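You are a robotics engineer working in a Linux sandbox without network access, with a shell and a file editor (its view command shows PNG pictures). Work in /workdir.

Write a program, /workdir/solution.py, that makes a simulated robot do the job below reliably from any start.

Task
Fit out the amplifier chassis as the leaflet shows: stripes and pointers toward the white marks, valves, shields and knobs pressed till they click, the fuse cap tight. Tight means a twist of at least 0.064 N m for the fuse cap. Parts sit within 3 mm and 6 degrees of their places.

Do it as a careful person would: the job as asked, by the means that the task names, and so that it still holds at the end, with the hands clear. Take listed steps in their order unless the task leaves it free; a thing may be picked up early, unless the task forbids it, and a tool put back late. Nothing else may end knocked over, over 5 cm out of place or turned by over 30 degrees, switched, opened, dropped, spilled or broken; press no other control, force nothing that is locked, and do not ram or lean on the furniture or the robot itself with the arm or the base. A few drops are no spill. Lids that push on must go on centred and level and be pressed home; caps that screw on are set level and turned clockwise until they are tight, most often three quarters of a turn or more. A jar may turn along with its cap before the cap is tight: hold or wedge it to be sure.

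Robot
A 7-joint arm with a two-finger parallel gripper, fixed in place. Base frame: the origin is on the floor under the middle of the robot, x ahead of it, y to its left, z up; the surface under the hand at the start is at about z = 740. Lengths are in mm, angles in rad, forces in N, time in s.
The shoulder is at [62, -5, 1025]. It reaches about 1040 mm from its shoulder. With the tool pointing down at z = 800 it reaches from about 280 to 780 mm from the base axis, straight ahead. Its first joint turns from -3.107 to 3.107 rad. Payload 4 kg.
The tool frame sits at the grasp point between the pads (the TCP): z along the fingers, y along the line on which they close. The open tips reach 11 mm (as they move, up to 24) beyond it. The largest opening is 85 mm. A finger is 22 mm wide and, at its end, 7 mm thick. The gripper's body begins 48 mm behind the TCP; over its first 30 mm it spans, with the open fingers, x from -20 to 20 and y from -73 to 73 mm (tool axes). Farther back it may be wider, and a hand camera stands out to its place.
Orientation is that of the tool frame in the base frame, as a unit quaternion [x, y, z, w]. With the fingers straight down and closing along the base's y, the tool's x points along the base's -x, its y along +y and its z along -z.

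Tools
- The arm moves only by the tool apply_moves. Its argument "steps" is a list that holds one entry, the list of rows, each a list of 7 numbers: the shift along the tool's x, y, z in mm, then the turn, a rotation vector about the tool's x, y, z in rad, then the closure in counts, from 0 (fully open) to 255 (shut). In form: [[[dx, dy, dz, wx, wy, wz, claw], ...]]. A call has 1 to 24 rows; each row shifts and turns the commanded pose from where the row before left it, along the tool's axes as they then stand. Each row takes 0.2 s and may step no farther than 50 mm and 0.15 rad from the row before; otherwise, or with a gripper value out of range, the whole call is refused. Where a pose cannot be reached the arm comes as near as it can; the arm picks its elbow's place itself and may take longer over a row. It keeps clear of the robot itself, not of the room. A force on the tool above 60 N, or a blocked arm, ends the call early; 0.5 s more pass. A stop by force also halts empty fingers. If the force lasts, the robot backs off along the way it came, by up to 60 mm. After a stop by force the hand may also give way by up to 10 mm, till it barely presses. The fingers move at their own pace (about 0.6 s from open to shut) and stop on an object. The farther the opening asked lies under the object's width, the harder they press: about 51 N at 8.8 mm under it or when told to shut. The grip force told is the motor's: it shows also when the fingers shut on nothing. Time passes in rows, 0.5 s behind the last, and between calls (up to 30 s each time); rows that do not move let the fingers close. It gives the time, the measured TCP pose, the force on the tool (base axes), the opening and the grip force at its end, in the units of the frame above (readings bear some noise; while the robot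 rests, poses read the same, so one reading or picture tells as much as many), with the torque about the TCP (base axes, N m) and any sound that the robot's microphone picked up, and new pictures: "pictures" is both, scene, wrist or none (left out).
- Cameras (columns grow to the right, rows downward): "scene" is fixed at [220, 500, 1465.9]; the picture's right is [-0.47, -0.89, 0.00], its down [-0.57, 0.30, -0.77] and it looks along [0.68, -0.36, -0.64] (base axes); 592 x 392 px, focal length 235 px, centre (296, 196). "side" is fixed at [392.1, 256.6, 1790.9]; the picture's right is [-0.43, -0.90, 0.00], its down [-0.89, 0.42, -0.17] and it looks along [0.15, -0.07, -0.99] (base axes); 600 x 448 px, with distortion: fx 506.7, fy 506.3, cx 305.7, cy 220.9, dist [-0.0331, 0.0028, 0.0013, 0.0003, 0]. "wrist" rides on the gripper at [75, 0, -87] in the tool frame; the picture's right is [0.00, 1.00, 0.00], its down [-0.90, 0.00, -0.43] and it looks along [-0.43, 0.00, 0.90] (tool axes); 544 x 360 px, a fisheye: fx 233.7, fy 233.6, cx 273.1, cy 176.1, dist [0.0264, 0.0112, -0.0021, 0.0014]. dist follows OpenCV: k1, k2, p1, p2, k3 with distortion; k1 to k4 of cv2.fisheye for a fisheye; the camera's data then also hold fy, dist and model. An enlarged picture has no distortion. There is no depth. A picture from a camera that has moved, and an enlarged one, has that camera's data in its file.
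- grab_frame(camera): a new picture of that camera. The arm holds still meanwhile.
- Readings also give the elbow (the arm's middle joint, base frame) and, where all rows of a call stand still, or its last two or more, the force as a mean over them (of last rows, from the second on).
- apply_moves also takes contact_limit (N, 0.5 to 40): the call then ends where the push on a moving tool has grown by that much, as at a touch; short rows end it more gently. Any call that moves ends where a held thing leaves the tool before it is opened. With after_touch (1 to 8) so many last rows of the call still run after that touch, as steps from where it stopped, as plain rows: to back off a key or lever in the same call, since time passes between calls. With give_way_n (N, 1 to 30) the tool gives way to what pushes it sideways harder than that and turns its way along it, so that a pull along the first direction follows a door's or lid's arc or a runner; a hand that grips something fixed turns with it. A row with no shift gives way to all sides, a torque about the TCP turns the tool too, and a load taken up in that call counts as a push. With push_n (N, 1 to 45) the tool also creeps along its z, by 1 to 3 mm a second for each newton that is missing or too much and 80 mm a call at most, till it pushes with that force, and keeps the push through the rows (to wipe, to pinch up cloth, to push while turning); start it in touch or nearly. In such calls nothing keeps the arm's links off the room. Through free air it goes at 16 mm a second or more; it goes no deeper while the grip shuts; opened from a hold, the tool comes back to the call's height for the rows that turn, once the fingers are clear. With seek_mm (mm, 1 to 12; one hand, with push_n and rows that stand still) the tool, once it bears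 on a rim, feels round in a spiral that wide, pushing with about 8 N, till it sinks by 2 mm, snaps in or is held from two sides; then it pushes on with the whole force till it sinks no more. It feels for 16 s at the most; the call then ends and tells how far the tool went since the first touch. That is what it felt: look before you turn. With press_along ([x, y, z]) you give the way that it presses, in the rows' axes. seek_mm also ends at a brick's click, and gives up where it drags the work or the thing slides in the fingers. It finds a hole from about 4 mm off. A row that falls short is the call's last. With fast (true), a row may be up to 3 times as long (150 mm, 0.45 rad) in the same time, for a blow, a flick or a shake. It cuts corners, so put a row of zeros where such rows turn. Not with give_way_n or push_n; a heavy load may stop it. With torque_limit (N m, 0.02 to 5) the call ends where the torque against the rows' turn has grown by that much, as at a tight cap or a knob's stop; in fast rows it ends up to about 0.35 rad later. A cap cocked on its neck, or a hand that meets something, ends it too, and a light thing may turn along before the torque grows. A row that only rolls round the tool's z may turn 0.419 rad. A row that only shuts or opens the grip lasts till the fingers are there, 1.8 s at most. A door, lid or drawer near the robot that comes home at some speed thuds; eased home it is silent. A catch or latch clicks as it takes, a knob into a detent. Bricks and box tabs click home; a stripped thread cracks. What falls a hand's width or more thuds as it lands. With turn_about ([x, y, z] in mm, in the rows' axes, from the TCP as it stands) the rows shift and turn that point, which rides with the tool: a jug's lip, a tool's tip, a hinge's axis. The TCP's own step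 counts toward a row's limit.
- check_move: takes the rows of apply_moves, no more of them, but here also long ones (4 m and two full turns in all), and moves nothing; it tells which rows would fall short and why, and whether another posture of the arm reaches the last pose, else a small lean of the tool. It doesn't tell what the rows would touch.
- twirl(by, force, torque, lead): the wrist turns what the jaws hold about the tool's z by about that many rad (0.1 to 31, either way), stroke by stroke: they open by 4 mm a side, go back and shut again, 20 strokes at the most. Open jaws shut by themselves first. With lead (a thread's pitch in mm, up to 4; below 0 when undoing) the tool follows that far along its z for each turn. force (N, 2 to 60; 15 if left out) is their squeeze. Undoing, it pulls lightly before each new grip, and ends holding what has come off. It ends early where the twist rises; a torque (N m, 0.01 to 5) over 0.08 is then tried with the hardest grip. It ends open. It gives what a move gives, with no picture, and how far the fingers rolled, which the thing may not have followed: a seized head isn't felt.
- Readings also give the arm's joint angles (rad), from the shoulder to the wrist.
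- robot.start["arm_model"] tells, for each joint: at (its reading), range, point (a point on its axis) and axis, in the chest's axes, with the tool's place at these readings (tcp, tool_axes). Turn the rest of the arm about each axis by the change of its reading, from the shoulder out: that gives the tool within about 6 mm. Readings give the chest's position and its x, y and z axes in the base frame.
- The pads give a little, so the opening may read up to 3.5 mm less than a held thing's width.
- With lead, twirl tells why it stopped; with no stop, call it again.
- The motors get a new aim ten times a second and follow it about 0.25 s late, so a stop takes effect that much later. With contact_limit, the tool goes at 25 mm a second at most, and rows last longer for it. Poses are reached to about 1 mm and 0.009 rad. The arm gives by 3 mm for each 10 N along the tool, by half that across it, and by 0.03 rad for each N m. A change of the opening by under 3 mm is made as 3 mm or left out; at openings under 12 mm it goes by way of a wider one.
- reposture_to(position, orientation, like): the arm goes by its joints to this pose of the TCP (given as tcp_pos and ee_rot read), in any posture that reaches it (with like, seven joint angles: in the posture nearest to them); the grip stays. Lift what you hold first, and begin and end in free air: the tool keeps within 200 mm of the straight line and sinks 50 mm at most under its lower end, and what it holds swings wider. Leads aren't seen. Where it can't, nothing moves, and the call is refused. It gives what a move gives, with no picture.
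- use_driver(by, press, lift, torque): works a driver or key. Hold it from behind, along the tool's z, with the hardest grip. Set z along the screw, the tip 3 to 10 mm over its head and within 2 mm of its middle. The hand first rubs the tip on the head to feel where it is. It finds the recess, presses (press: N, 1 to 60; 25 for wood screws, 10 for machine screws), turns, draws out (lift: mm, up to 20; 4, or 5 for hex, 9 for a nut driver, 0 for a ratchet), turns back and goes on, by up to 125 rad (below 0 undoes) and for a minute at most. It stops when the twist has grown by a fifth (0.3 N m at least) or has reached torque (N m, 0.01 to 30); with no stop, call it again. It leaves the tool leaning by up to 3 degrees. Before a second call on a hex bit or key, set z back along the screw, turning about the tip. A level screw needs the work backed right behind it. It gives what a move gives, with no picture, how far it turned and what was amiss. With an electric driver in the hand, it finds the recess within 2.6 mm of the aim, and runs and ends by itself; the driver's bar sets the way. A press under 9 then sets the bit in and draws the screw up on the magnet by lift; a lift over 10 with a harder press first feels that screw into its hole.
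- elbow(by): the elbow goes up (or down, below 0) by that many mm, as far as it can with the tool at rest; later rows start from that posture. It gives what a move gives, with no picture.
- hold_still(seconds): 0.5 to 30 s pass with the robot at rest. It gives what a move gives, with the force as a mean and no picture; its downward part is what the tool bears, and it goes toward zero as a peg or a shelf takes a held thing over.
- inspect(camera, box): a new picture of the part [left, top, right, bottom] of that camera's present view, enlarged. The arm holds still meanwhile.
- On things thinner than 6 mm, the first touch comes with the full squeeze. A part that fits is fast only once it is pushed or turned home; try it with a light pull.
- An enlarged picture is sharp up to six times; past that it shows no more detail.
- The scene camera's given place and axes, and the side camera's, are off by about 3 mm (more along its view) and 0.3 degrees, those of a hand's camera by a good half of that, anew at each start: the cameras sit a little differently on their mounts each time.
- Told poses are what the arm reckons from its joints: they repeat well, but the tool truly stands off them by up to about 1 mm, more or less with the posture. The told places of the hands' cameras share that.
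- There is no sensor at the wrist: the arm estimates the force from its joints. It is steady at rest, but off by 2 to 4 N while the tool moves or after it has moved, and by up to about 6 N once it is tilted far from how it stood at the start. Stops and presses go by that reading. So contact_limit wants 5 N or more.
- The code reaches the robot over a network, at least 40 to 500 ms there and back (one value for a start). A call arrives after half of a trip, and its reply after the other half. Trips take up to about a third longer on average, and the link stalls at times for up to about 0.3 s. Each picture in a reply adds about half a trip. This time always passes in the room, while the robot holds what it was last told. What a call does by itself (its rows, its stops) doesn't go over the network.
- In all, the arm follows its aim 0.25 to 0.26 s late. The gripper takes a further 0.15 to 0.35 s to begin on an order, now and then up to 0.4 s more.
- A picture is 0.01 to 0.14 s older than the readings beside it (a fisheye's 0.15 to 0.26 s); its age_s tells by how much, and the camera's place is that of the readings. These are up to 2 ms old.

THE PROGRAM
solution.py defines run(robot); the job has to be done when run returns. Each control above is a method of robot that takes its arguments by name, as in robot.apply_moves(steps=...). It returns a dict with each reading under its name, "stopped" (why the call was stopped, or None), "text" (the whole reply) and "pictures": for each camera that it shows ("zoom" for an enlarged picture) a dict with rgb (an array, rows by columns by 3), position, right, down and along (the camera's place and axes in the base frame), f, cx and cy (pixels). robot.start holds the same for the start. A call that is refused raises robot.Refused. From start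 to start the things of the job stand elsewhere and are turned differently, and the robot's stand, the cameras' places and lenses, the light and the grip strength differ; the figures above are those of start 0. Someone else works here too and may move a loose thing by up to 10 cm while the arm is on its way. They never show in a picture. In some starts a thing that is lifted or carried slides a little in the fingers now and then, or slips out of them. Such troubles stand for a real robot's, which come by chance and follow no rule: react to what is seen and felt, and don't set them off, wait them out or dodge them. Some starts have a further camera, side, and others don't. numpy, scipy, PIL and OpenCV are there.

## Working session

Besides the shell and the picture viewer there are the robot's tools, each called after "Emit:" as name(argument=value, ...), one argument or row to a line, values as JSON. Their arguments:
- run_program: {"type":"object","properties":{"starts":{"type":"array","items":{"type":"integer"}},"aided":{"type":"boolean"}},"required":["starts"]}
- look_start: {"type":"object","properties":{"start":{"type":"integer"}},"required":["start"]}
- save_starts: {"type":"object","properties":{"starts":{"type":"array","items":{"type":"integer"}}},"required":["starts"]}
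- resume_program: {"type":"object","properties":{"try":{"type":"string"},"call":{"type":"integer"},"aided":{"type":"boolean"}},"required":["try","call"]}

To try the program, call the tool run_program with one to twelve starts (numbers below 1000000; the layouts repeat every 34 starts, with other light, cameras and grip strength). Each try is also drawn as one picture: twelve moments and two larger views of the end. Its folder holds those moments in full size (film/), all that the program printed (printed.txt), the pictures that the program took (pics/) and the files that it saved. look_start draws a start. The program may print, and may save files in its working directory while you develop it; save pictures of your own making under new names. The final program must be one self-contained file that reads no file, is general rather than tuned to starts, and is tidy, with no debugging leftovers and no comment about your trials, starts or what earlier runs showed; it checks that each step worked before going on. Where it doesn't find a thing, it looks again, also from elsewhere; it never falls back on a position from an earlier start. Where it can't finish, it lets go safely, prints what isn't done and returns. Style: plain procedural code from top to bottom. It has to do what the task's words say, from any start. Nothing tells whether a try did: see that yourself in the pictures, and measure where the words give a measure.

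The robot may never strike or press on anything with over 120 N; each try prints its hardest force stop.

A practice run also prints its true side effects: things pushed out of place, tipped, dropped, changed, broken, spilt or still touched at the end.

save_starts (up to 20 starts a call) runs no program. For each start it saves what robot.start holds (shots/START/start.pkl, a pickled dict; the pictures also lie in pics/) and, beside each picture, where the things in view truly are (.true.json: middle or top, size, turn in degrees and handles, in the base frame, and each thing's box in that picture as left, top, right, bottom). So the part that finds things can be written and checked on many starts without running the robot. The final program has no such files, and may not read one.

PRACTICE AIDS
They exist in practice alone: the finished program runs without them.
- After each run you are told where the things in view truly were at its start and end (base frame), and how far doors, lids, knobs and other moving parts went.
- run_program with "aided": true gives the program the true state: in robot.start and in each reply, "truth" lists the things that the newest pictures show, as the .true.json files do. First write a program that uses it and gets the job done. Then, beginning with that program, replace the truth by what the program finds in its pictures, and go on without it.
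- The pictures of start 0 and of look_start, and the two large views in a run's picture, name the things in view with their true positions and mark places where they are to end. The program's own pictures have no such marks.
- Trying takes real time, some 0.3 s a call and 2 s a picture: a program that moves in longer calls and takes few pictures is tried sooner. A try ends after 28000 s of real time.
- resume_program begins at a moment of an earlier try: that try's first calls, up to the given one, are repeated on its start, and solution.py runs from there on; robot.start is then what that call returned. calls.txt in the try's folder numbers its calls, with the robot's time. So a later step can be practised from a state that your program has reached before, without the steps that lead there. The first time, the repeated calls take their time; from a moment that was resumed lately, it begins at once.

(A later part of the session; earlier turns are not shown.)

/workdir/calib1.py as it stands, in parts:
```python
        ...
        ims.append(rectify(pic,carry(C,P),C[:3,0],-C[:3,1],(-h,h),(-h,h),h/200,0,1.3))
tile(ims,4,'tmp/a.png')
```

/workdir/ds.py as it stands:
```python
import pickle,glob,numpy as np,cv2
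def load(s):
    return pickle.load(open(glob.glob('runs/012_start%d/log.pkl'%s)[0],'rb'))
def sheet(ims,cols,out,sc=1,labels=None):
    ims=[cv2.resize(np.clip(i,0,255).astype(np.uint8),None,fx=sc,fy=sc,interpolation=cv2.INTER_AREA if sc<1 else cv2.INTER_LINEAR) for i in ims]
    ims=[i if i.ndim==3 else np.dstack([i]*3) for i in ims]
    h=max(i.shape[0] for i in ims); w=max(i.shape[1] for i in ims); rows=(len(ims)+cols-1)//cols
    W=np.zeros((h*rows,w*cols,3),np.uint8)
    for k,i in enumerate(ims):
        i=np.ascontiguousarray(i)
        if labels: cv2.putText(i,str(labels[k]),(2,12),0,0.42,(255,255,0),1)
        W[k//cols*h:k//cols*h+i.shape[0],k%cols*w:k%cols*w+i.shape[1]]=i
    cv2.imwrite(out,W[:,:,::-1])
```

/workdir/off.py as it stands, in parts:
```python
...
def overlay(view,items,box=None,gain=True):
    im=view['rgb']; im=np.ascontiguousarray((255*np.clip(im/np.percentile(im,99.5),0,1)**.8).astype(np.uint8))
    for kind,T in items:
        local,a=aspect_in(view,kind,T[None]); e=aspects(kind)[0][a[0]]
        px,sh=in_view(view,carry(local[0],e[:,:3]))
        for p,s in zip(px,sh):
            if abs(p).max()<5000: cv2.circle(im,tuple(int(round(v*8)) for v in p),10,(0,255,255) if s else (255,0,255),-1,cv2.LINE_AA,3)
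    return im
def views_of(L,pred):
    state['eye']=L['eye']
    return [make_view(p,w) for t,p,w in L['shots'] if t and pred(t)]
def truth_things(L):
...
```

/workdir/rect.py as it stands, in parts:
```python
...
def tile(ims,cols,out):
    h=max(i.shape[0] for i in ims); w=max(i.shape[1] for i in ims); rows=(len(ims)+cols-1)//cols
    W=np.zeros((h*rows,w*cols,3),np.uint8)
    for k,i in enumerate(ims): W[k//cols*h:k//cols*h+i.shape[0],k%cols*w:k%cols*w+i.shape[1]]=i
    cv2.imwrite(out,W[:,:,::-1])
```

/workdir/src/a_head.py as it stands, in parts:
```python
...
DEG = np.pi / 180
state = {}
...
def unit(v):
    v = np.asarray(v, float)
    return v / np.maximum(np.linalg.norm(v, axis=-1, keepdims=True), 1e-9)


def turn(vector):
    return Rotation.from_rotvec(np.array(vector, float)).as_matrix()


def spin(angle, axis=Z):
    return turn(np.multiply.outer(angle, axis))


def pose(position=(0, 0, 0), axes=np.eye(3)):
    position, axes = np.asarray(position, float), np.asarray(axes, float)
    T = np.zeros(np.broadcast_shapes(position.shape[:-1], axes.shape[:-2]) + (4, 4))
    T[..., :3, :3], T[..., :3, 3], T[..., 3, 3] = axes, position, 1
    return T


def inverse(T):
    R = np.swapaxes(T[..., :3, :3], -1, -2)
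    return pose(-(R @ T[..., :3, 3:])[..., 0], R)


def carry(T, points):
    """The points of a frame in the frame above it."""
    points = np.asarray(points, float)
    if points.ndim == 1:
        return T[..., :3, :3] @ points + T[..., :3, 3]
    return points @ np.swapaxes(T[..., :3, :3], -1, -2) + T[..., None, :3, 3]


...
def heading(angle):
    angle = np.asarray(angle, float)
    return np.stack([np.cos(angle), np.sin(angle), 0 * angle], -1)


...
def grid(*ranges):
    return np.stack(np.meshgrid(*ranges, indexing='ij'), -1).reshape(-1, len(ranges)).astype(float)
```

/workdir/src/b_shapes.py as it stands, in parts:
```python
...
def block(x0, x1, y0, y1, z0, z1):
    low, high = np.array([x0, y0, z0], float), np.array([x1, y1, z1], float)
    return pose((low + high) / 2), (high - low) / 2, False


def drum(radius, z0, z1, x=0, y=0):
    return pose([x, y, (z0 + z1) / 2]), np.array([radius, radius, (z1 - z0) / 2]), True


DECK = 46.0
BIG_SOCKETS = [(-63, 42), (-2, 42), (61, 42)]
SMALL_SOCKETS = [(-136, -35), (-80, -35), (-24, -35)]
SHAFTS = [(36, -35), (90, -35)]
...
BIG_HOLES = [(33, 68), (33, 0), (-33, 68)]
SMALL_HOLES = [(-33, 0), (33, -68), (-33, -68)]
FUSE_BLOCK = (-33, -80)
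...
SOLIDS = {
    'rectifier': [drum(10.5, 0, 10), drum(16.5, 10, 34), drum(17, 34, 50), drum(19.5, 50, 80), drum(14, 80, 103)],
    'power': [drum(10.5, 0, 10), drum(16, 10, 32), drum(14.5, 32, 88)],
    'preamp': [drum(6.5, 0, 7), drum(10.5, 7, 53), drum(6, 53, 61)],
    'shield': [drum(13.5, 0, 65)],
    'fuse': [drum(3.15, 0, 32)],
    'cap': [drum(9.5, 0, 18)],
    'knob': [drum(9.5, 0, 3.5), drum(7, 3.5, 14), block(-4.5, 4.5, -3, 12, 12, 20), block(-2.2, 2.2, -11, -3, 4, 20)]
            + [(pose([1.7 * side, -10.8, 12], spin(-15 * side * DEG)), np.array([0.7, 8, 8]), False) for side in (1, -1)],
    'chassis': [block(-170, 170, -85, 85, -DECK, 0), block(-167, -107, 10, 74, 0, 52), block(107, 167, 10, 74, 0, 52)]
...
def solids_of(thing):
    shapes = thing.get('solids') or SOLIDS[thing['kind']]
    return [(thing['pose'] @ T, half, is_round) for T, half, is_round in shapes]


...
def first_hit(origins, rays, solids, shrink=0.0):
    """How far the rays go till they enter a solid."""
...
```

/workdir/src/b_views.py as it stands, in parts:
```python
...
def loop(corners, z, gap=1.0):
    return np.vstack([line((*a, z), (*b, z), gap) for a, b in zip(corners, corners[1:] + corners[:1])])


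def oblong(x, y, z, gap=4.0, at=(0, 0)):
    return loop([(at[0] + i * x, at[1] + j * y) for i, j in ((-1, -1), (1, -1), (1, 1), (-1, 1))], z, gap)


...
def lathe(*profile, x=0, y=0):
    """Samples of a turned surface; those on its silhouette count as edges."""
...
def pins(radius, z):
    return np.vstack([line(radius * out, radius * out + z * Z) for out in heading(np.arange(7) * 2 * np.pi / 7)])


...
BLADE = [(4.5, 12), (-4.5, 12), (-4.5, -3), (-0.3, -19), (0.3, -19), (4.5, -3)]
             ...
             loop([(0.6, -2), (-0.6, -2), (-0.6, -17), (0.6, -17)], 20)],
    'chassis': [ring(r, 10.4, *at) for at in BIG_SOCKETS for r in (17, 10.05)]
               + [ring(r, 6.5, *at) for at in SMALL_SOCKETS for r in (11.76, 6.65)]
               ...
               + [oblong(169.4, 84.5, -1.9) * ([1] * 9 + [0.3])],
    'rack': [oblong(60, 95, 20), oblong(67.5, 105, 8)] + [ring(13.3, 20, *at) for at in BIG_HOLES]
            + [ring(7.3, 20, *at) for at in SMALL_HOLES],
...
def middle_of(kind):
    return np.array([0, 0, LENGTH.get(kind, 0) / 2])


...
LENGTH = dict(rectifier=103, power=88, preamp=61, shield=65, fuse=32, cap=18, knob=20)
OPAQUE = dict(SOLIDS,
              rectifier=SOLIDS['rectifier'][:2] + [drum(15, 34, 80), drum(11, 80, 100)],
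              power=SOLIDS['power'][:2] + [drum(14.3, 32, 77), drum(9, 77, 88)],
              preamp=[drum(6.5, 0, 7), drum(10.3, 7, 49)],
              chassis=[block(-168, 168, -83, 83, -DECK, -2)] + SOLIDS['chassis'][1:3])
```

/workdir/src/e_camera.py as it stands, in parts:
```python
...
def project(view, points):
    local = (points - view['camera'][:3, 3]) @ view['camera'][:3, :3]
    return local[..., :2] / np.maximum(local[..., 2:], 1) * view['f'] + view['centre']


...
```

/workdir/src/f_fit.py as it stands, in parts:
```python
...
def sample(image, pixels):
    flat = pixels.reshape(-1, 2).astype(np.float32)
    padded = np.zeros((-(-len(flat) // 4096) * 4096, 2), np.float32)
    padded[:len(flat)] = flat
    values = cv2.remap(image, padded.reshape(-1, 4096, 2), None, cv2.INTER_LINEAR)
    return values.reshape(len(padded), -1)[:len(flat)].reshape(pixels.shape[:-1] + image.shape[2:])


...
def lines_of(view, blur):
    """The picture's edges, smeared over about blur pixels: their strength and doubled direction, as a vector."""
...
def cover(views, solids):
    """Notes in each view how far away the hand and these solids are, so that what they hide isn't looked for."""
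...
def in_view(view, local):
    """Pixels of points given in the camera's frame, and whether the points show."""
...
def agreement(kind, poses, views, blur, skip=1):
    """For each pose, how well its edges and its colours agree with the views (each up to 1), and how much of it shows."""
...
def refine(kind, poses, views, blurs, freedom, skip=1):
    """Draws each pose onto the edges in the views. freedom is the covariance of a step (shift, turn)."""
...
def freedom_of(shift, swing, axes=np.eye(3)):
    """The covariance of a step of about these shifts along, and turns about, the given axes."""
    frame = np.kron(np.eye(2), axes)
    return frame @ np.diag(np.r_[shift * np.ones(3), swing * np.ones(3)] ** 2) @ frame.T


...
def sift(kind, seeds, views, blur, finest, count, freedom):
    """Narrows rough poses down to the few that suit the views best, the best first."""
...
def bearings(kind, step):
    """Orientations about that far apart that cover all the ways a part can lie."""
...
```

```bash
cd /workdir && cat >> src/f_fit.py <<'EOF'


def calibrate(chassis, views):
    """Works out the chassis's pose and how the hand's camera sits on its mount, from close views of the chassis."""
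    marks, sightings = np.array([(*at, 8) for at in BIG_SOCKETS + SMALL_SOCKETS + SHAFTS]), []
    for view in views:
        own = refine('chassis', chassis['pose'][None], [view], [4, 4, 3, 3, 2, 2, 1.4, 1, 1, 0.7, 0.5, 0.5, 0.4, 0.4],
                     freedom_of(5, 0.03))
        if agreement('chassis', own, [view], 0.5)[0][0] > 0.45:
            local = carry(inverse(view['camera']) @ own[0], marks)
            shown = in_view(view, local)[1]
            sightings.append((view['told'], marks[shown], local[shown]))

    def unpack(x):
        return chassis['pose'] @ pose(x[:3], turn(x[3:6] / 200)), pose(x[6:9], turn(x[9:] / 200))

    def misfit(x):
        place, fix = unpack(x)
        offs = [(carry(inverse(told @ fix) @ place, own) - seen) * (3, 3, 1.5) / len(own) ** 0.5 for told, own, seen in sightings]
        return np.r_[np.vstack(offs).ravel(), place[2, :2] / 0.003, x[6:9] / 2.0, x[9:] / 0.6]

    if len(sightings) >= 2:
        chassis['pose'], state['eye_fix'] = unpack(optimize.least_squares(misfit, np.zeros(12)).x)
    return len(sightings)
EOF
cat > t2.py <<'EOF'
exec(open('/workdir/off.py').read())
out={}
for s in map(int,sys.argv[2:]):
    state['eye_fix']=np.eye(4)
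    L=load(s); th=truth_things(L)
    V=views_of(L,lambda t:t[0]=='chassis'); cover(V,[]); T0=th['chassis']['pose']
    calibrate(th['chassis'],V)
    print(s,'chassis',(inverse(T0)@th['chassis']['pose'])[:3,3],'eye',state['eye_fix'][:3,3])
    for k in('rack','board'):
        V=views_of(L,lambda t:t[0]==k); cover(V,solids_of(th['chassis'])+solids_of(th['leaflet'])[:1])
        T0=th[k]['pose']; th[k]['pose']=refine(k,T0[None],V,[3,2,2,1.4,1,1,.7,.7],freedom_of(5,(0,0,.03)))[0]
        print('   ',k,(inverse(T0)@th[k]['pose'])[:3,3],np.array(agreement(k,th[k]['pose'][None],V,.7)).T[0])
    rec=dict(eye_fix=state['eye_fix'],things=th,parts={})
    for (k,c),t in L['truth'].items():
        V=views_of(L,lambda t:t[:2]==(k,c))
        if len(V)<2: continue
        t0=time.time()
        cover(V,sum([solids_of(th[n]) for n in('chassis','rack','board')],[]))
        R=bearings(k,(30 if k=='knob' else 15)*DEG)
        seeds=(pose(np.array(c)+grid(*[(-2,2)]*3)[:,None],R)@pose(-middle_of(k))).reshape(-1,4,4)
        P=sift(k,seeds,V,2.0,.4,100,freedom_of(4,.2))
        e,cc,vis=agreement(k,P,V,.4)
        T=P[0]; rec['parts'][(k,c)]=T
        print('   ',k,'tilt',t['tilt'],round(np.degrees(np.arccos(T[2,2]))),'d',carry(T,middle_of(k))-c,'e',e[:3],'vis %.1f t %.1f'%(vis[0],time.time()-t0))
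    out[s]=rec
pickle.dump(out,open(sys.argv[1],'wb'))
EOF
export OMP_NUM_THREADS=1 OPENBLAS_NUM_THREADS=1; python t2.py tmp/f1.pkl 68 69 70 71 72 73 > tmp/o1 & python t2.py tmp/f2.pkl 74 75 76 77 78 79 > tmp/o2; wait; cat tmp/o1 tmp/o2
```

```text
68 chassis [-1.42 -0.38 -1.77] eye [ 0.39 -0.28  2.69]
    rack [-1.49  0.68 -2.36] [0.49 0.48 2.98]
    board [ 0.44  1.05 -5.81] [0.35 0.57 4.  ]
    power tilt 91 90 d [ 1.32  0.9  -1.66] e [0.38 0.38 0.31] vis 2.5 t 1.0
    shield tilt 90 93 d [ 0.3   0.88 -1.09] e [0.43 0.42 0.41] vis 3.0 t 0.8
    preamp tilt 48 50 d [ 0.16  0.06 -1.84] e [0.4  0.33 0.3 ] vis 2.9 t 0.9
    shield tilt 78 80 d [-0.45 -0.67 -1.29] e [0.42 0.42 0.4 ] vis 3.0 t 0.5
    shield tilt 90 89 d [ 0.11  0.95 -0.48] e [0.51 0.51 0.48] vis 3.0 t 0.5
    knob tilt 24 23 d [ 3.74 -1.56 -0.62] e [0.43 0.4  0.34] vis 3.0 t 1.1
    knob tilt 35 38 d [1.52 3.61 1.04] e [0.39 0.34 0.32] vis 3.0 t 0.7
69 chassis [ 1.16 -0.3  -0.77] eye [-0.12  0.43  2.23]
    rack [-1.18 -0.89 -1.5 ] [0.48 0.74 4.  ]
    board [-0.41 -0.2  -5.75] [0.45 0.76 4.  ]
    power tilt 92 94 d [-0.2   0.59 -2.16] e [0.43 0.37 0.3 ] vis 3.0 t 0.5
    shield tilt 90 90 d [-0.03  0.6   0.15] e [0.57 0.54 0.36] vis 3.0 t 0.5
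    shield tilt 90 90 d [-0.78  1.26  0.51] e [0.54 0.47 0.35] vis 3.0 t 0.5
    preamp tilt 90 90 d [-1.37  1.4  -1.46] e [0.45 0.41 0.4 ] vis 3.0 t 0.5
    knob tilt 0 1 d [-2.91  0.15 -0.85] e [0.5  0.4  0.34] vis 3.0 t 0.7
    knob tilt 27 31 d [3.71 2.41 0.12] e [0.49 0.46 0.4 ] vis 3.0 t 0.7
    cap tilt 88 92 d [ 0.31  0.31 -0.53] e [0.57 0.54 0.37] vis 3.0 t 0.8
70 chassis [ 1.01  0.9  -0.62] eye [-0.37 -0.03  0.76]
    rack [ 0.42  0.48 -2.4 ] [0.43 0.69 4.  ]
    board [ 0.73  1.32 -5.39] [0.44 0.65 3.98]
    shield tilt 104 105 d [ 0.1  -1.28 -1.95] e [0.57 0.53 0.49] vis 2.5 t 0.6
    preamp tilt 0 0 d [ 0.58 -1.32 -0.13] e [0.56 0.47 0.45] vis 3.0 t 0.5
    preamp tilt 90 90 d [-0.33 -1.57 -3.32] e [0.48 0.42 0.4 ] vis 2.2 t 0.6
    knob tilt 102 104 d [ 2.91 -4.25 -1.62] e [0.49 0.34 0.33] vis 3.0 t 0.7
    knob tilt 0 2 d [ 2.82  1.31 -2.78] e [0.56 0.47 0.46] vis 3.0 t 0.7
    cap tilt 88 95 d [-0.02 -2.5  -5.43] e [0.7  0.67 0.48] vis 2.0 t 0.4
71 chassis [0.33 0.24 0.7 ] eye [ 1.81  0.27 -0.37]
    rack [-0.18  0.35  0.6 ] [0.35 0.8  4.  ]
    board [ 0.6  -0.27 -2.93] [0.4  0.81 3.  ]
    power tilt 0 0 d [-0.54 -0.47  0.69] e [0.52 0.24 0.22] vis 3.0 t 0.6
    preamp tilt 90 88 d [-0.42 -0.02  0.18] e [0.44 0.34 0.32] vis 3.0 t 0.6
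    shield tilt 90 90 d [-0.59 -0.46  0.83] e [0.6  0.56 0.44] vis 3.0 t 0.6
    knob tilt 0 2 d [-0.89 -3.41 -0.57] e [0.48 0.44 0.41] vis 3.0 t 0.7
72 chassis [0.42 0.99 0.5 ] eye [-1.29  0.08 -0.66]
    rack [-0.73  0.01 -0.87] [0.62 0.82 3.95]
    board [-1.14  0.46 -4.1 ] [0.42 0.77 4.  ]
    power tilt 92 92 d [ 1.27  0.08 -0.92] e [0.5  0.48 0.31] vis 3.0 t 0.5
    power tilt 0 0 d [-0.37  0.28  1.05] e [0.49 0.4  0.29] vis 2.0 t 0.4
    rectifier tilt 87 83 d [ 0.02  1.46 -2.62] e [0.36 0.33 0.31] vis 3.0 t 1.1
    preamp tilt 90 87 d [-0.24  0.11 -1.31] e [0.54 0.53 0.48] vis 3.0 t 0.5
    shield tilt 90 90 d [ 0.55  0.45 -0.12] e [0.68 0.63 0.48] vis 3.0 t 0.6
    knob tilt 0 4 d [-1.7   3.21 -0.48] e [0.53 0.38 0.36] vis 3.0 t 0.7
    knob tilt 102 100 d [-2.84  2.37 -0.24] e [0.53 0.45 0.45] vis 3.0 t 0.7
73 chassis [-0.23 -1.72 -0.07] eye [-0.76 -0.37 -1.25]
    rack [ 1.01 -1.5  -1.66] [0.48 0.8  3.99]
    board [ 2.85 -1.5  -3.9 ] [0.47 0.77 3.  ]
    power tilt 92 92 d [ 1.63  0.71 -1.61] e [0.45 0.37 0.32] vis 3.0 t 0.6
    preamp tilt 90 88 d [ 0.28  0.95 -1.09] e [0.49 0.43 0.42] vis 3.0 t 0.5
    shield tilt 90 90 d [0.89 0.7  0.07] e [0.64 0.58 0.53] vis 3.0 t 0.5
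    knob tilt 0 4 d [-2.14  3.23 -0.22] e [0.53 0.52 0.45] vis 3.0 t 0.7
    knob tilt 108 111 d [-2.17  2.66 -0.02] e [0.48 0.36 0.32] vis 3.0 t 0.6
    cap tilt 87 85 d [0.84 1.05 0.59] e [0.7  0.67 0.49] vis 3.0 t 0.5
74 chassis [-0.49  0.69  1.11] eye [ 3.42  1.53 -0.61]
    rack [ 1.14 -0.89 -2.24] [0.35 0.74 3.99]
    board [ 1.08 -0.04 -4.12] [0.41 0.74 4.  ]
    shield tilt 90 90 d [-1.19 -0.87  0.67] e [0.59 0.57 0.45] vis 3.0 t 0.7
    shield tilt 100 101 d [ 1.11  0.4  -1.62] e [0.58 0.52 0.43] vis 3.0 t 0.5
    knob tilt 102 103 d [-2.64 -1.36  0.33] e [0.43 0.34 0.3 ] vis 3.0 t 1.1
    knob tilt 0 3 d [-3.14  0.62 -1.52] e [0.53 0.41 0.29] vis 3.0 t 0.7
75 chassis [-0.44 -0.1   0.01] eye [-0.55  1.89 -1.05]
    rack [-1.54 -1.1  -1.15] [0.44 0.7  4.  ]
    board [-1.43 -0.23 -5.53] [0.47 0.68 3.81]
    fuse tilt 0 179 d [-0.77  0.89  0.37] e [0.51 0.5  0.35] vis 2.6 t 0.7
    power tilt 91 90 d [ 0.11  2.04 -0.12] e [0.4  0.39 0.29] vis 3.0 t 1.0
    preamp tilt 90 89 d [-0.65  0.96 -0.27] e [0.47 0.4  0.38] vis 3.0 t 0.8
    shield tilt 100 101 d [ 0.42  1.09 -0.39] e [0.54 0.51 0.43] vis 3.0 t 0.5
    knob tilt 0 3 d [ 2.72 -1.78  0.76] e [0.54 0.49 0.36] vis 2.6 t 0.7
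76 chassis [ 0.84 -0.56 -0.11] eye [1.32 0.27 0.68]
    rack [ 0.8  -0.22 -0.79] [0.4  0.83 3.94]
    board [ 1.24 -0.65 -5.56] [0.36 0.75 4.  ]
    shield tilt 80 81 d [-0.32 -1.02 -0.5 ] e [0.64 0.62 0.47] vis 3.0 t 0.5
    shield tilt 80 80 d [-0.49 -0.06 -0.82] e [0.6  0.58 0.53] vis 2.7 t 0.5
    cap tilt 0 1 d [-0.74 -1.06 -0.91] e [0.63 0.45 0.32] vis 3.0 t 0.7
77 chassis [0.31 1.16 0.36] eye [-0.42 -0.74  1.9 ]
    rack [-0.1   0.39 -0.79] [0.43 0.73 4.  ]
    board [ 0.46  1.1  -5.65] [0.46 0.76 4.  ]
    power tilt 92 95 d [ 0.32 -1.74 -4.06] e [0.45 0.34 0.34] vis 2.3 t 0.6
    rectifier tilt 0 1 d [ 1.38 -0.19  0.14] e [0.28 0.25 0.23] vis 2.0 t 0.9
    shield tilt 102 77 d [-0.05 -0.8  -0.04] e [0.5  0.45 0.38] vis 3.0 t 0.5
    knob tilt 0 1 d [-2.47 -1.2  -0.85] e [0.49 0.41 0.32] vis 3.0 t 0.7
    knob tilt 0 3 d [ 0.3  -3.28 -1.11] e [0.43 0.42 0.3 ] vis 3.0 t 0.7
    cap tilt 88 88 d [ 0.48 -0.24  0.59] e [0.57 0.5  0.42] vis 2.9 t 0.6
78 chassis [ 1.12  0.08 -1.26] eye [-0.81  0.75  0.68]
    rack [ 1.28 -0.31 -1.63] [0.41 0.81 3.99]
    board [ 1.83 -0.54 -5.52] [0.38 0.78 3.99]
    shield tilt 90 90 d [ 0.69 -0.5  -0.39] e [0.63 0.57 0.54] vis 3.0 t 0.6
    shield tilt 90 89 d [ 0.83 -0.53 -0.98] e [0.69 0.63 0.51] vis 2.0 t 0.4
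    knob tilt 30 32 d [3.05 2.05 1.4 ] e [0.53 0.48 0.4 ] vis 3.0 t 0.8
    cap tilt 88 94 d [ 0.66 -0.35 -0.89] e [0.64 0.63 0.48] vis 2.0 t 0.4
79 chassis [-0.02 -0.17 -0.52] eye [2.   0.38 0.45]
    rack [-0.33  0.26 -1.69] [0.53 0.71 4.  ]
    board [ 0.13  0.32 -4.92] [0.43 0.66 3.91]
    power tilt 93 93 d [-1.64  0.6  -0.83] e [0.46 0.43 0.36] vis 2.6 t 0.6
    power tilt 0 0 d [ 0.18 -0.08  1.06] e [0.46 0.35 0.3 ] vis 2.0 t 0.4
    preamp tilt 90 89 d [-0.44  0.36 -0.65] e [0.51 0.45 0.41] vis 2.7 t 0.6
    shield tilt 90 89 d [-0.11 -0.17 -0.99] e [0.56 0.55 0.43] vis 3.0 t 0.6
    preamp tilt 90 89 d [-0.31  0.69 -1.57] e [0.56 0.51 0.5 ] vis 3.0 t 0.6
    knob tilt 0 2 d [-3.67  1.38 -0.45] e [0.55 0.51 0.45] vis 3.0 t 0.7
```

```bash
cd /workdir && cat > shape.py <<'EOF'
exec(open('/workdir/off.py').read())
F={**pickle.load(open('tmp/f1.pkl','rb')),**pickle.load(open('tmp/f2.pkl','rb'))}
def instances(kind):
    out=[]
    for s,rec in F.items():
        L=load(s); state['eye_fix']=rec['eye_fix']; th=rec['things']
        if kind in th:
            V=views_of(L,lambda t:t[0]==kind); cover(V,solids_of(th['chassis']) if kind!='chassis' else []); out.append([th[kind]['pose'],V,s,None])
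        for (k,c),T in rec['parts'].items():
            if k==kind:
                V=views_of(L,lambda t:t[:2]==(k,c)); cover(V,sum([solids_of(th[n]) for n in('chassis','rack')],[]))
                if abs(np.degrees(np.arccos(T[2,2]))-L['truth'][(k,c)]['tilt'])<10: out.append([T,V,s,L['truth'][(k,c)]])
    return out
def mean_edges(kind,I,res=.125):
    Lk=LENGTH[kind]; zs=np.arange(-6,Lk+6,res); rs=np.arange(0,23,res)
    A=np.zeros((len(zs),len(rs)));B=np.zeros((len(zs),len(rs)));n=0
    for T,V,s,t in I:
        for v in V:
            e=carry(inverse(T),v['camera'][:3,3])-middle_of(kind)
            if abs(unit(e)[2])>.45: continue
            f=unit(e*(1,1,0)); u=np.cross(Z,f); l,_=lines_of(v,1); m=np.hypot(l[...,0],l[...,1]); im=v['rgb'].mean(2)/np.percentile(v['rgb'].mean(2),80)
            for sg in(1,-1):
                P=zs[:,None,None]*Z+sg*rs[None,:,None]*u; px=project(v,carry(T,P.reshape(-1,3))).reshape(len(zs),len(rs),2)
                A+=sample(m,px); B+=sample(im,px); n+=1
    out=[]
    for M in(A/n*330,B/n*170):
        M=np.dstack([np.clip(M,0,255).astype(np.uint8)]*3)[::-1].copy()
        for z in range(0,Lk+5,5): y=int((zs[-1]-z)/res); M[y,::4]=(255,255,0); cv2.putText(M,str(z),(len(rs)-26,y),0,.35,(255,255,0))
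        for r in range(0,23,5): M[::4,int(r/res)]=(0,255,255)
        out.append(M)
    return out
if __name__=='__main__':
    ims=[]
    for k in('power','rectifier','preamp','shield','cap'): ims+=mean_edges(k,instances(k))
    sheet(ims,10,'tmp/a.png')
EOF
python shape.py
```

```text
(no output)
```

View /workdir/tmp/a.png

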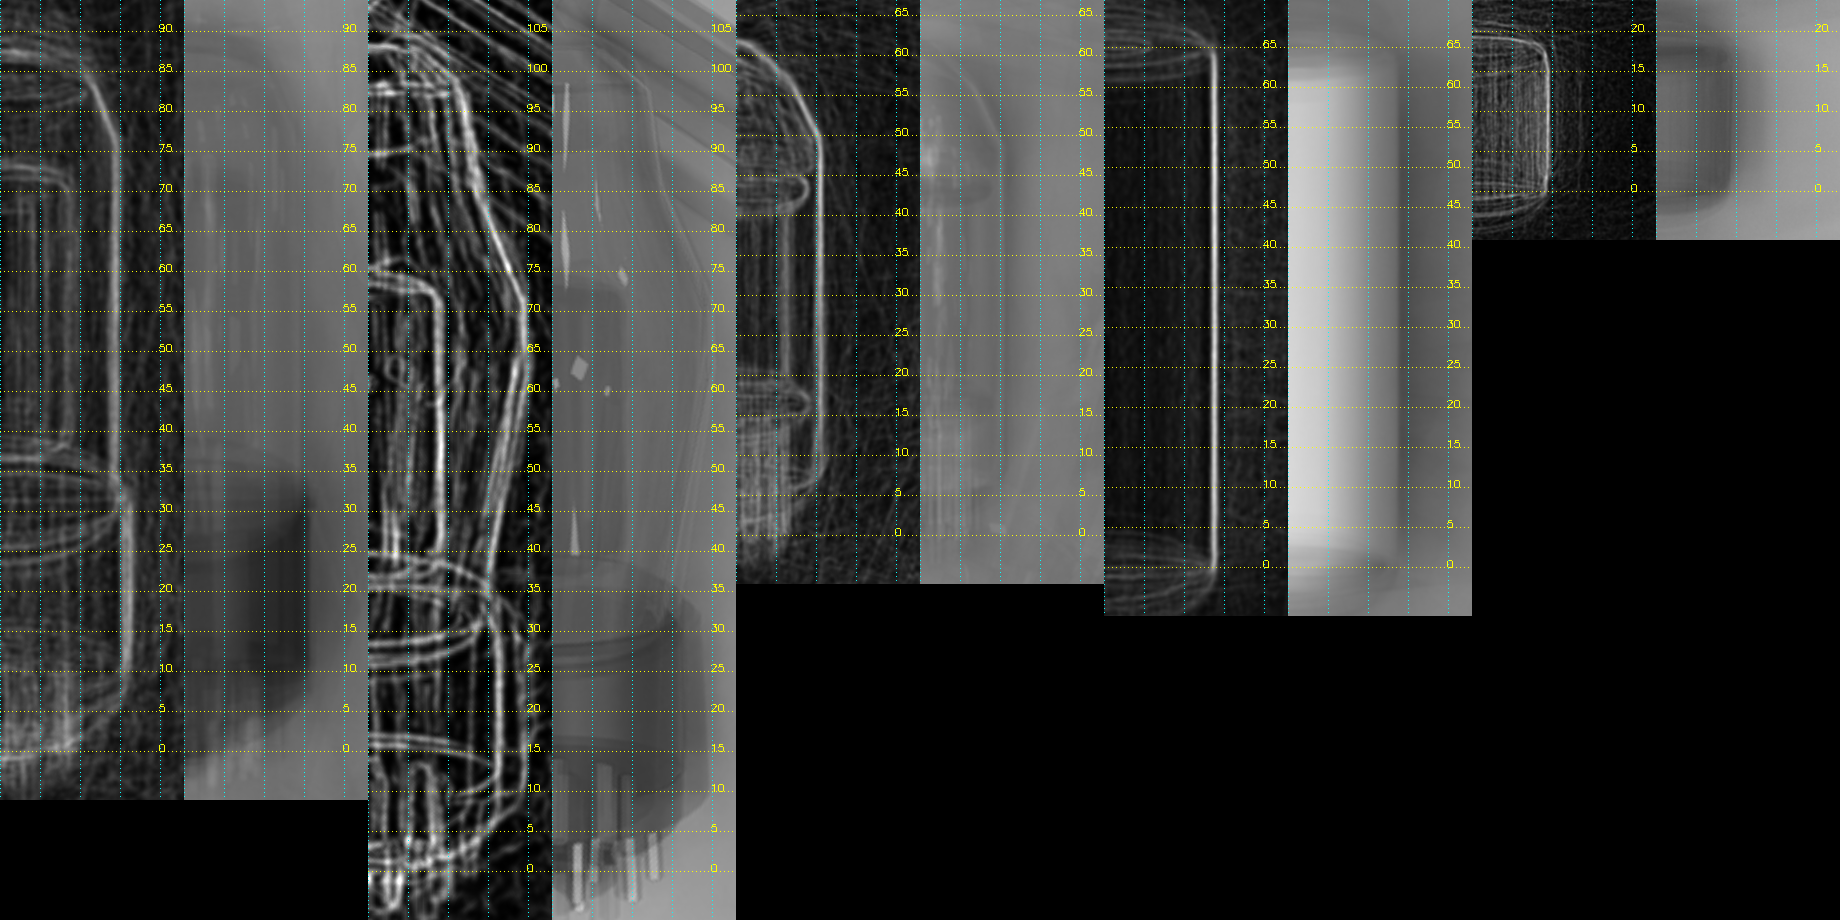

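```bash
cd /workdir && cat > shape2.py <<'EOF'
exec(open('/workdir/shape.py').read().split("if __name__")[0])
def ring(radius,z,x=0,y=0):
    n=40; out=heading(np.arange(n)*2*np.pi/n)
    return np.c_[radius*out+(x,y,z),np.cross(Z,out),0*out,np.full(n,2*np.pi*radius/n)]
def line(a,b,gap=1.0):
    a,b=np.array(a,float),np.array(b,float); length=np.linalg.norm(b-a); n=12
    return np.c_[a+(np.arange(n)[:,None]+.5)/n*(b-a),np.tile([*unit(b-a),0,0,0,length/n],(n,1))]
M={
'power':(dict(pr=8.7,br=16,b0=10,b1=32,gr=14.4,g1=77,cr=11,c1=85,tr=7,t1=87.5),lambda p:[pins(p.pr,10),lathe((p.br,10),(p.br,32)),ring(p.br,p.b0),ring(p.br,p.b1),ring(p.tr,p.t1),lathe((p.gr,32),(p.gr,p.g1),(p.cr,85),(p.tr,p.t1))]),
'rectifier':(dict(pr=8.7,br=16.5,b0=10,b1=32,r0=15,r1=19.3,z1=62,z2=72,r3=13.5,r4=11.5,tr=8,t1=102),lambda p:[pins(p.pr,10),lathe((p.br,10),(p.br,32)),ring(p.br,p.b0),ring(p.br,p.b1),ring(p.tr,p.t1),lathe((p.r0,36),(p.r1,p.z1),(p.r1,p.z2),(p.r3,86),(p.r4,98),(p.tr,p.t1))]),
'preamp':(dict(pr=6,gr=10.5,g0=7,g0r=10,g1=49.5,cr=6.3,tr=1.5,mr=9,m0=16.5,m1=43.5,ar=6.3),lambda p:[pins(p.pr,7),lathe((p.gr,8),(p.gr,p.g1),(p.cr,57),(p.tr,60.5)),ring(p.g0r,p.g0),ring(p.mr,p.m0),ring(p.mr,p.m1),lathe((p.ar,18),(p.ar,42))]),
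'shield':(dict(r=13.7,r0=13.6,z0=0,ri=12.3,r1=13.3,z1=64.5,h=6.5,hz=65),lambda p:[lathe((p.r,0),(p.r,64)),ring(p.r0,p.z0),ring(p.ri,p.z0),ring(p.r1,p.z1),ring(p.h,p.hz)]),
'cap':(dict(r=9.5,r0=9.3,z0=0,ri=6.7,r1=9,z1=17.5),lambda p:[lathe((p.r,0),(p.r,17)),ring(p.r0,p.z0),ring(p.ri,p.z0),ring(p.r1,p.z1)]),
'knob':(dict(sr=9.5,s0=0,s1=3,s1r=9.3,hr=7,h0=5,ho=3.2,w=4.5,tail=12,sh=-3,tip=-19,tw=.3,top=20,low=12,bz=4,by=-7.3,bw=3.4,lw=.6,l0=-2,l1=-17,lz=20.2),lambda p:[lathe((p.sr,0),(p.sr,3)),lathe((p.hr,5),(p.hr,12)),ring(p.sr,p.s0),ring(p.s1r,p.s1),ring(p.hr,p.h0),ring(p.ho,p.s0)]+
  [loop([(p.w,p.tail),(-p.w,p.tail),(-p.w,p.sh),(-p.tw,p.tip),(p.tw,p.tip),(p.w,p.sh)],z) for z in(p.top,p.low)]+[np.vstack([line((s*p.bw,p.by,p.bz),(s*p.tw,p.tip,p.bz)) for s in(1,-1)]),np.vstack([line((s*p.bw,p.by,4),(s*p.bw,p.by,12)) for s in(1,-1)]),line((0,p.tip,4),(0,p.tip,20)),np.vstack([line((s*p.w,p.tail,12),(s*p.w,p.tail,20)) for s in(1,-1)]),loop([(p.lw,p.l0),(-p.lw,p.l0),(-p.lw,p.l1),(p.lw,p.l1)],p.lz)]),
'board':(dict(x0=67.5,y0=115,z0=3,x1=64,y1=111.5,z1=4,b=12.5,bz=18,bx=-33,by=-80,h=4),lambda p:[oblong(p.x0,p.y0,p.z0),oblong(p.x1,p.y1,p.z1),oblong(p.b,p.b,p.bz,1.5,(p.bx,p.by))]),
'rack':(dict(x0=67.5,y0=105,z0=7,x1=60,y1=95,z1=20,x2=64,y2=101.5,z2=8,R=13.3,r=7.3,hx=33,hy=68),lambda p:[oblong(p.x0,p.y0,p.z0),oblong(p.x1,p.y1,p.z1),oblong(p.x2,p.y2,p.z2)]+[np.vstack([ring(r,p.z1,np.sign(a)*p.hx,np.sign(b)*p.hy) for a,b in H]) for r,H in((p.R,BIG_HOLES),(p.r,SMALL_HOLES))]),
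}
from types import SimpleNamespace as NS
def fit(kind,blurs=(1,1,.8,.8,.6,.6,.5,.5,.4,.4,.4,.4)):
    p0,fn=M[kind]; names=list(p0); x=np.array(list(p0.values()),float); x0=x.copy(); I=instances(kind); n=len(x)
    flat=kind in('rack','board')
    if flat:
        for i in I: i[0]=pose([*i[0][:2,3],F[i[2]]['things']['chassis']['pose'][2,3]-46],i[0][:3,:3])
    for blur in blurs:
        G=fn(NS(**dict(zip(names,x)))); E=np.vstack(G); gid=np.concatenate([np.full(len(g),i) for i,g in enumerate(G)])
        D=np.stack([(np.vstack(fn(NS(**dict(zip(names,x+.01*np.eye(n)[j])))))[:,:3]-E[:,:3])/.01 for j in range(n)],-1)
        H=np.zeros((n+6*len(I),)*2); g=np.zeros(len(H)); gs=np.zeros((2,len(G)))
        for i,(T,V,s,t) in enumerate(I):
            ix=np.r_[np.arange(n),n+6*i+np.arange(6)]
            for v in V:
                A=inverse(v['camera'])@T; rays=unit(inverse(A)[:3,3]-E[:,:3])
                a=np.flatnonzero(abs(np.sum(E[:,6:9]*rays,1))<=2.5*DEG*np.hypot(rays[:,0],rays[:,1]))
                if kind!='preamp': a=a[np.isinf(first_hit(E[a,:3],rays[a],OPAQUE[kind] if not flat else [],.9 if kind in('knob','shield','cap') else 1.2))]
                q=carry(A,E[a,:3]); m=np.cross(q,E[a,3:6]@A[:3,:3].T); m/=np.hypot(m[:,0],m[:,1])[:,None]+1e-9
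                px,sh=in_view(v,q); im,sg=lines_of(v,blur*v['f']/np.median(q[:,2])); st=np.array([-1.5,-.75,0,.75,1.5])
                f=sample(im,px+sg*st[:,None,None]*m[:,:2]); r=np.clip(f[...,0]*(m[:,0]**2-m[:,1]**2)+f[...,1]*2*m[:,0]*m[:,1],0,1)*sh
                wl=E[a,9]*np.linalg.norm(np.cross(E[a,3:6],rays[a]),axis=1)
                np.add.at(gs[0],gid[a],r[2]*wl); np.add.at(gs[1],gid[a],sh*wl)
                r=r**2; w=r.mean(0)*wl; off=1.6*(st@r)/(r.sum(0)+1e-6)*sg*q[:,2]/v['f']; mp=m@A[:3,:3]
                J=np.c_[np.einsum('ij,ijk->ik',mp,D[a]),mp,np.cross(E[a,:3],mp)]
                H[np.ix_(ix,ix)]+=J.T@(J*w[:,None]); g[ix]+=J.T@(w*off)
        pr=np.r_[np.full(n,3.),np.tile([.1,.1,1e5 if flat else .1,1e8 if flat else 50,1e8 if flat else 50,50],len(I))]; g[:n]-=pr[:n]*(x-x0)
        d=np.linalg.solve(H+np.diag(pr),g); x+=d[:n]
        for i,k in enumerate(I): k[0]=k[0]@pose(d[n+6*i:n+6*i+3],turn(d[n+6*i+3:n+6*i+6]))
    print(kind,len(I),' '.join('%s=%.2f'%a for a in zip(names,x))); print('   resp',gs[0]/gs[1],'len',(gs[1]/len(I)/3).round())
    if not flat: print('   centre off (part frame)',np.median([carry(inverse(T),np.array(t['centre'])) for T,V,s,t in I],0),' dz world',np.median([(carry(T,middle_of(kind))-t['centre'])[2] for T,V,s,t in I]))
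for k in sys.argv[1:]: fit(k)
EOF
export OMP_NUM_THREADS=1 OPENBLAS_NUM_THREADS=1; python shape2.py power rectifier preamp board > tmp/o1 & python shape2.py shield cap knob rack > tmp/o2; wait; cat tmp/o1 tmp/o2
```

```text
power 10 pr=8.51 br=15.68 b0=10.96 b1=32.56 gr=14.31 g1=77.16 cr=11.27 c1=85.00 tr=10.94 t1=85.71
   resp [0.18 0.66 0.52 0.63 0.36 0.56] len [ 3. 31. 40. 41. 35. 81.]
   centre off (part frame) [-0.29 -0.33 44.12]  dz world -0.6186362634558122
rectifier 2 pr=8.56 br=15.73 b0=10.52 b1=32.87 r0=14.40 r1=19.15 z1=62.02 z2=71.42 r3=13.31 r4=11.46 tr=6.05 t1=101.96
   resp [0.31 0.78 0.64 0.46 0.56 0.61] len [ 2. 27. 37. 38. 21. 94.]
   centre off (part frame) [-0.41 -0.08 51.03]  dz world -0.5354650928567253
preamp 10 pr=5.86 gr=10.39 g0=7.06 g0r=9.94 g1=49.23 cr=6.23 tr=2.30 mr=9.10 m0=16.44 m1=43.34 ar=6.09
   resp [0.45 0.71 0.25 0.4  0.43 0.43] len [41. 98. 46. 42. 41. 40.]
   centre off (part frame) [ 0.46 -0.32 30.26]  dz world -0.8887255736124189
board 12 x0=65.97 y0=111.92 z0=3.11 x1=63.43 y1=110.91 z1=6.59 b=12.30 bz=16.86 bx=-33.07 by=-80.14 h=4.00
   resp [0.49 0.75 0.72] len [869. 852. 120.]
shield 17 r=13.74 r0=13.29 z0=-0.17 ri=13.27 r1=12.79 z1=64.57 h=5.73 hz=65.12
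   resp [0.73 0.66 0.66 0.48 0.59] len [117.  42.  42.  39.  10.]
   centre off (part frame) [-0.27  0.46 32.39]  dz world -0.5826962376395386
cap 6 r=9.12 r0=8.82 z0=-0.04 ri=8.69 r1=9.16 z1=17.55
   resp [0.78 0.78 0.76 0.68] len [26. 24. 24. 32.]
   centre off (part frame) [0.41 0.15 9.31]  dz world -0.12495021249651472
knob 18 sr=10.45 s0=0.20 s1=3.12 s1r=10.60 hr=7.81 h0=5.02 ho=3.12 w=4.74 tail=11.88 sh=-3.77 tip=-18.61 tw=-0.20 top=19.91 low=12.56 bz=3.10 by=-7.23 bw=3.37 lw=0.01 l0=-2.00 l1=-17.00 lz=20.30
   resp [0.58 0.51 0.62 0.63 0.47 0.58 0.7  0.46 0.5  0.46 0.57 0.4  0.78] len [ 3.  5. 42. 42. 23.  2. 63. 39. 18.  5.  9.  9. 28.]
   centre off (part frame) [-0.1  -3.28 10.76]  dz world -0.48026110511665365
rack 12 x0=67.03 y0=104.80 z0=5.84 x1=60.14 y1=95.27 z1=19.32 x2=63.44 y2=100.86 z2=7.54 R=13.21 r=6.86 hx=33.04 hy=67.89
   resp [0.47 0.63 0.52 0.26 0.33] len [854. 775. 820. 309. 161.]
```

```bash
cd /workdir && python - <<'EOF'
s=open('src/b_views.py').read()
a=s.index("BLADE = "); b=s.index("    'chassis': [ring(r, 10.4")
s=s[:a]+"""BLADE = [(4.7, 11.9), (-4.7, 11.9), (-4.7, -3.8), (0, -18.6), (4.7, -3.8)]
BEAK = [(-3.4, -7.2), (0, -18.6), (3.4, -7.2)]

EDGES = {
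    'rectifier': [pins(8.5, 10), lathe((15.7, 10.5), (15.7, 32)), ring(15.7, 10.5), ring(15.7, 32.5),
                  lathe((14.4, 36), (19.2, 62), (19.2, 71.5), (13.3, 86), (11.5, 98), (6, 102))],
    'power': [pins(8.5, 10), lathe((15.7, 11), (15.7, 32)), ring(15.7, 10.8), ring(15.7, 32.4),
              lathe((14.3, 32), (14.3, 77), (11, 85.5), (0, 88))],
    'preamp': [pins(5.9, 7), lathe((10.4, 8), (10.4, 49.5), (6.2, 57.3), (2.3, 60.8)), lathe((6.1, 18), (6.1, 42)),
               ring(9.1, 16.7), ring(9.1, 43.6)],
    'shield': [lathe((13.7, 0), (13.7, 64)), ring(13.4, 0), ring(12.3, 0), ring(12.9, 64.6), ring(5.75, 65.1)],
    'fuse': [lathe((3.15, 0), (3.15, 32))] + [ring(3.15, z) for z in (0, 6, 26, 32)],
    'cap': [lathe((9.15, 0), (9.15, 17)), ring(8.9, 0), ring(6.5, 0), ring(9.1, 17.4)],
    'knob': [lathe((10.5, 0), (10.5, 3)), lathe((7.8, 5), (7.8, 12)), ring(10.5, 0.1), ring(10.5, 3.1), ring(7.8, 5),
             ring(3.1, 0.1), loop(BLADE, 19.9), loop(BLADE, 12.5), line((0, -18.6, 3), (0, -18.6, 20)),
             line((0, -2, 20.3), (0, -17, 20.3)), line((0, -2, 20.3), (0, -17, 20.3))]
            + [line((3.4 * side, -7.2, 3.1), (0, -18.6, 3.1)) for side in (1, -1)]
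            + [line((4.7 * side, 11.9, 12.5), (4.7 * side, 11.9, 20)) for side in (1, -1)],
"""+s[b:]
s=s.replace("BEAK = [(-3.4, -7.2), (0, -18.6), (3.4, -7.2)]\n","")
a=s.index("    'rack': [oblong"); b=s.index("}\nCOLOURS")
s=s[:a]+"""    'rack': [oblong(60.1, 95.2, 19.5), oblong(67, 104.8, 6), oblong(63.4, 100.9, 7.5)]
            + [ring(13.2, 19.5, *at) for at in BIG_HOLES] + [ring(6.9, 19.5, *at) for at in SMALL_HOLES],
    'board': [oblong(67, 114.5, 6), oblong(63.4, 110.9, 7.5), oblong(12.3, 12.3, 17.5, 1.5, FUSE_BLOCK)],
"""+s[b:]
a=s.index("OPAQUE = ")
s=s[:a]+"""OPAQUE = dict(SOLIDS,
              rectifier=[drum(8.5, 0, 10), drum(15.7, 10.5, 32.5), drum(14, 34, 80), drum(10, 80, 98)],
              power=[drum(8.5, 0, 10), drum(15.7, 11, 32.4), drum(14.3, 32, 77), drum(10, 77, 85)],
              preamp=[drum(5.9, 0, 42), drum(9, 16.7, 17.8), drum(9, 42.5, 43.6), drum(6, 44, 57)],
              cap=[drum(9.1, 0, 17.4)], shield=[drum(13.3, 0, 64.6)],
              chassis=[block(-168, 168, -83, 83, -DECK, -2)] + SOLIDS['chassis'][1:3],
              rack=[block(-66, 66, -104, 104, 0, 6), block(-60, 60, -95, 95, 0, 19.5)], board=SOLIDS['board'][1:])
"""
open('src/b_views.py','w').write(s)
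s=open('src/b_shapes.py').read()
s=s.replace("drum(9.5, 0, 3.5), drum(7, 3.5, 14), block(-4.5, 4.5, -3, 12, 12, 20)","drum(10.5, 0, 3.1), drum(7.8, 3, 12.5), block(-4.7, 4.7, -3.8, 11.9, 12.5, 20)")
s=s.replace("block(-2.2, 2.2, -11, -3, 4, 20)","block(-2.2, 2.2, -11, -3, 3, 20)").replace("pose([1.7 * side, -10.8, 12], spin(-15 * side * DEG)), np.array([0.7, 8, 8])","pose([1.8 * side, -10.6, 11.5], spin(-17.5 * side * DEG)), np.array([0.7, 7, 8.4])")
s=s.replace("drum(16.5, 10, 34), drum(17, 34, 50)","drum(16, 10, 33), drum(17, 33, 50)")
open('src/b_shapes.py','w').write(s)
EOF
export OMP_NUM_THREADS=1 OPENBLAS_NUM_THREADS=1; python t2.py tmp/f1.pkl 68 69 70 71 72 73 > tmp/o1 & python t2.py tmp/f2.pkl 74 75 76 77 78 79 > tmp/o2; wait; cat tmp/o1 tmp/o2 | grep -E "knob|board|rectif" | cut -c1-80 | head -24
python - <<'EOF'
exec(open('/workdir/shape.py').read().split("if __name__")[0])
ims=[]
for k,sel in(('knob',(0,4,5,8,10,13)),('cap',(0,3,4))):
    I=instances(k)
    for i in sel:
        T,V,s,t=I[i]
        for v in V[:2]: ims.append(overlay(v,[(k,T)])[100:444,100:444])
sheet(ims,6,'tmp/a.png',.85)
EOF
```

```text
    board [ 0.07  1.07 -3.09] [0.43 0.57 4.  ]
    knob tilt 24 24 d [ 3.52 -1.49 -0.47] e [0.45 0.41 0.35] vis 3.0 t 1.2
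    knob tilt 35 34 d [2.08 3.4  0.58] e [0.44 0.28 0.27] vis 3.0 t 0.8
    board [-0.73 -0.29 -2.45] [0.56 0.76 4.  ]
    knob tilt 0 1 d [-2.99  0.09 -0.74] e [0.63 0.35 0.34] vis 3.0 t 0.8
    knob tilt 27 27 d [ 3.37  1.66 -0.12] e [0.69 0.47 0.39] vis 3.0 t 0.7
    board [ 0.58  1.32 -2.34] [0.55 0.65 3.98]
    knob tilt 102 102 d [ 2.82 -4.09 -1.97] e [0.61 0.39 0.35] vis 3.0 t 0.7
    knob tilt 0 1 d [ 2.79  1.02 -2.84] e [0.64 0.37 0.37] vis 3.0 t 0.7
    board [ 0.17 -0.13 -0.67] [0.47 0.81 3.  ]
    knob tilt 0 1 d [-1.05 -2.86 -0.8 ] e [0.64 0.47 0.37] vis 3.0 t 0.7
    board [-1.41  0.14 -1.23] [0.55 0.77 4.  ]
    rectifier tilt 87 87 d [ 0.66  1.69 -0.35] e [0.57 0.46 0.35] vis 3.0 t 1.1
    knob tilt 0 1 d [-2.24  2.78 -0.74] e [0.7  0.48 0.48] vis 3.0 t 0.8
    knob tilt 102 102 d [-2.61  2.22 -0.02] e [0.72 0.59 0.54] vis 3.0 t 0.7
    board [ 2.55 -0.86 -1.98] [0.51 0.77 3.  ]
    knob tilt 0 1 d [-1.57  3.8  -0.26] e [0.72 0.48 0.47] vis 3.0 t 0.8
    knob tilt 108 109 d [-2.05  2.61 -0.52] e [0.64 0.44 0.37] vis 3.0 t 0.7
    board [ 0.56 -0.79 -0.38] [0.54 0.73 4.  ]
    knob tilt 102 102 d [-2.76 -1.41 -0.05] e [0.48 0.34 0.34] vis 3.0 t 1.2
    knob tilt 0 3 d [-3.83  0.32 -1.23] e [0.59 0.4  0.38] vis 3.0 t 0.7
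    board [-1.15 -0.33 -2.38] [0.54 0.68 3.85]
    knob tilt 0 1 d [ 2.53 -1.09  0.5 ] e [0.71 0.47 0.41] vis 2.6 t 0.6
    board [ 1.09 -0.78 -1.5 ] [0.44 0.75 4.  ]
```

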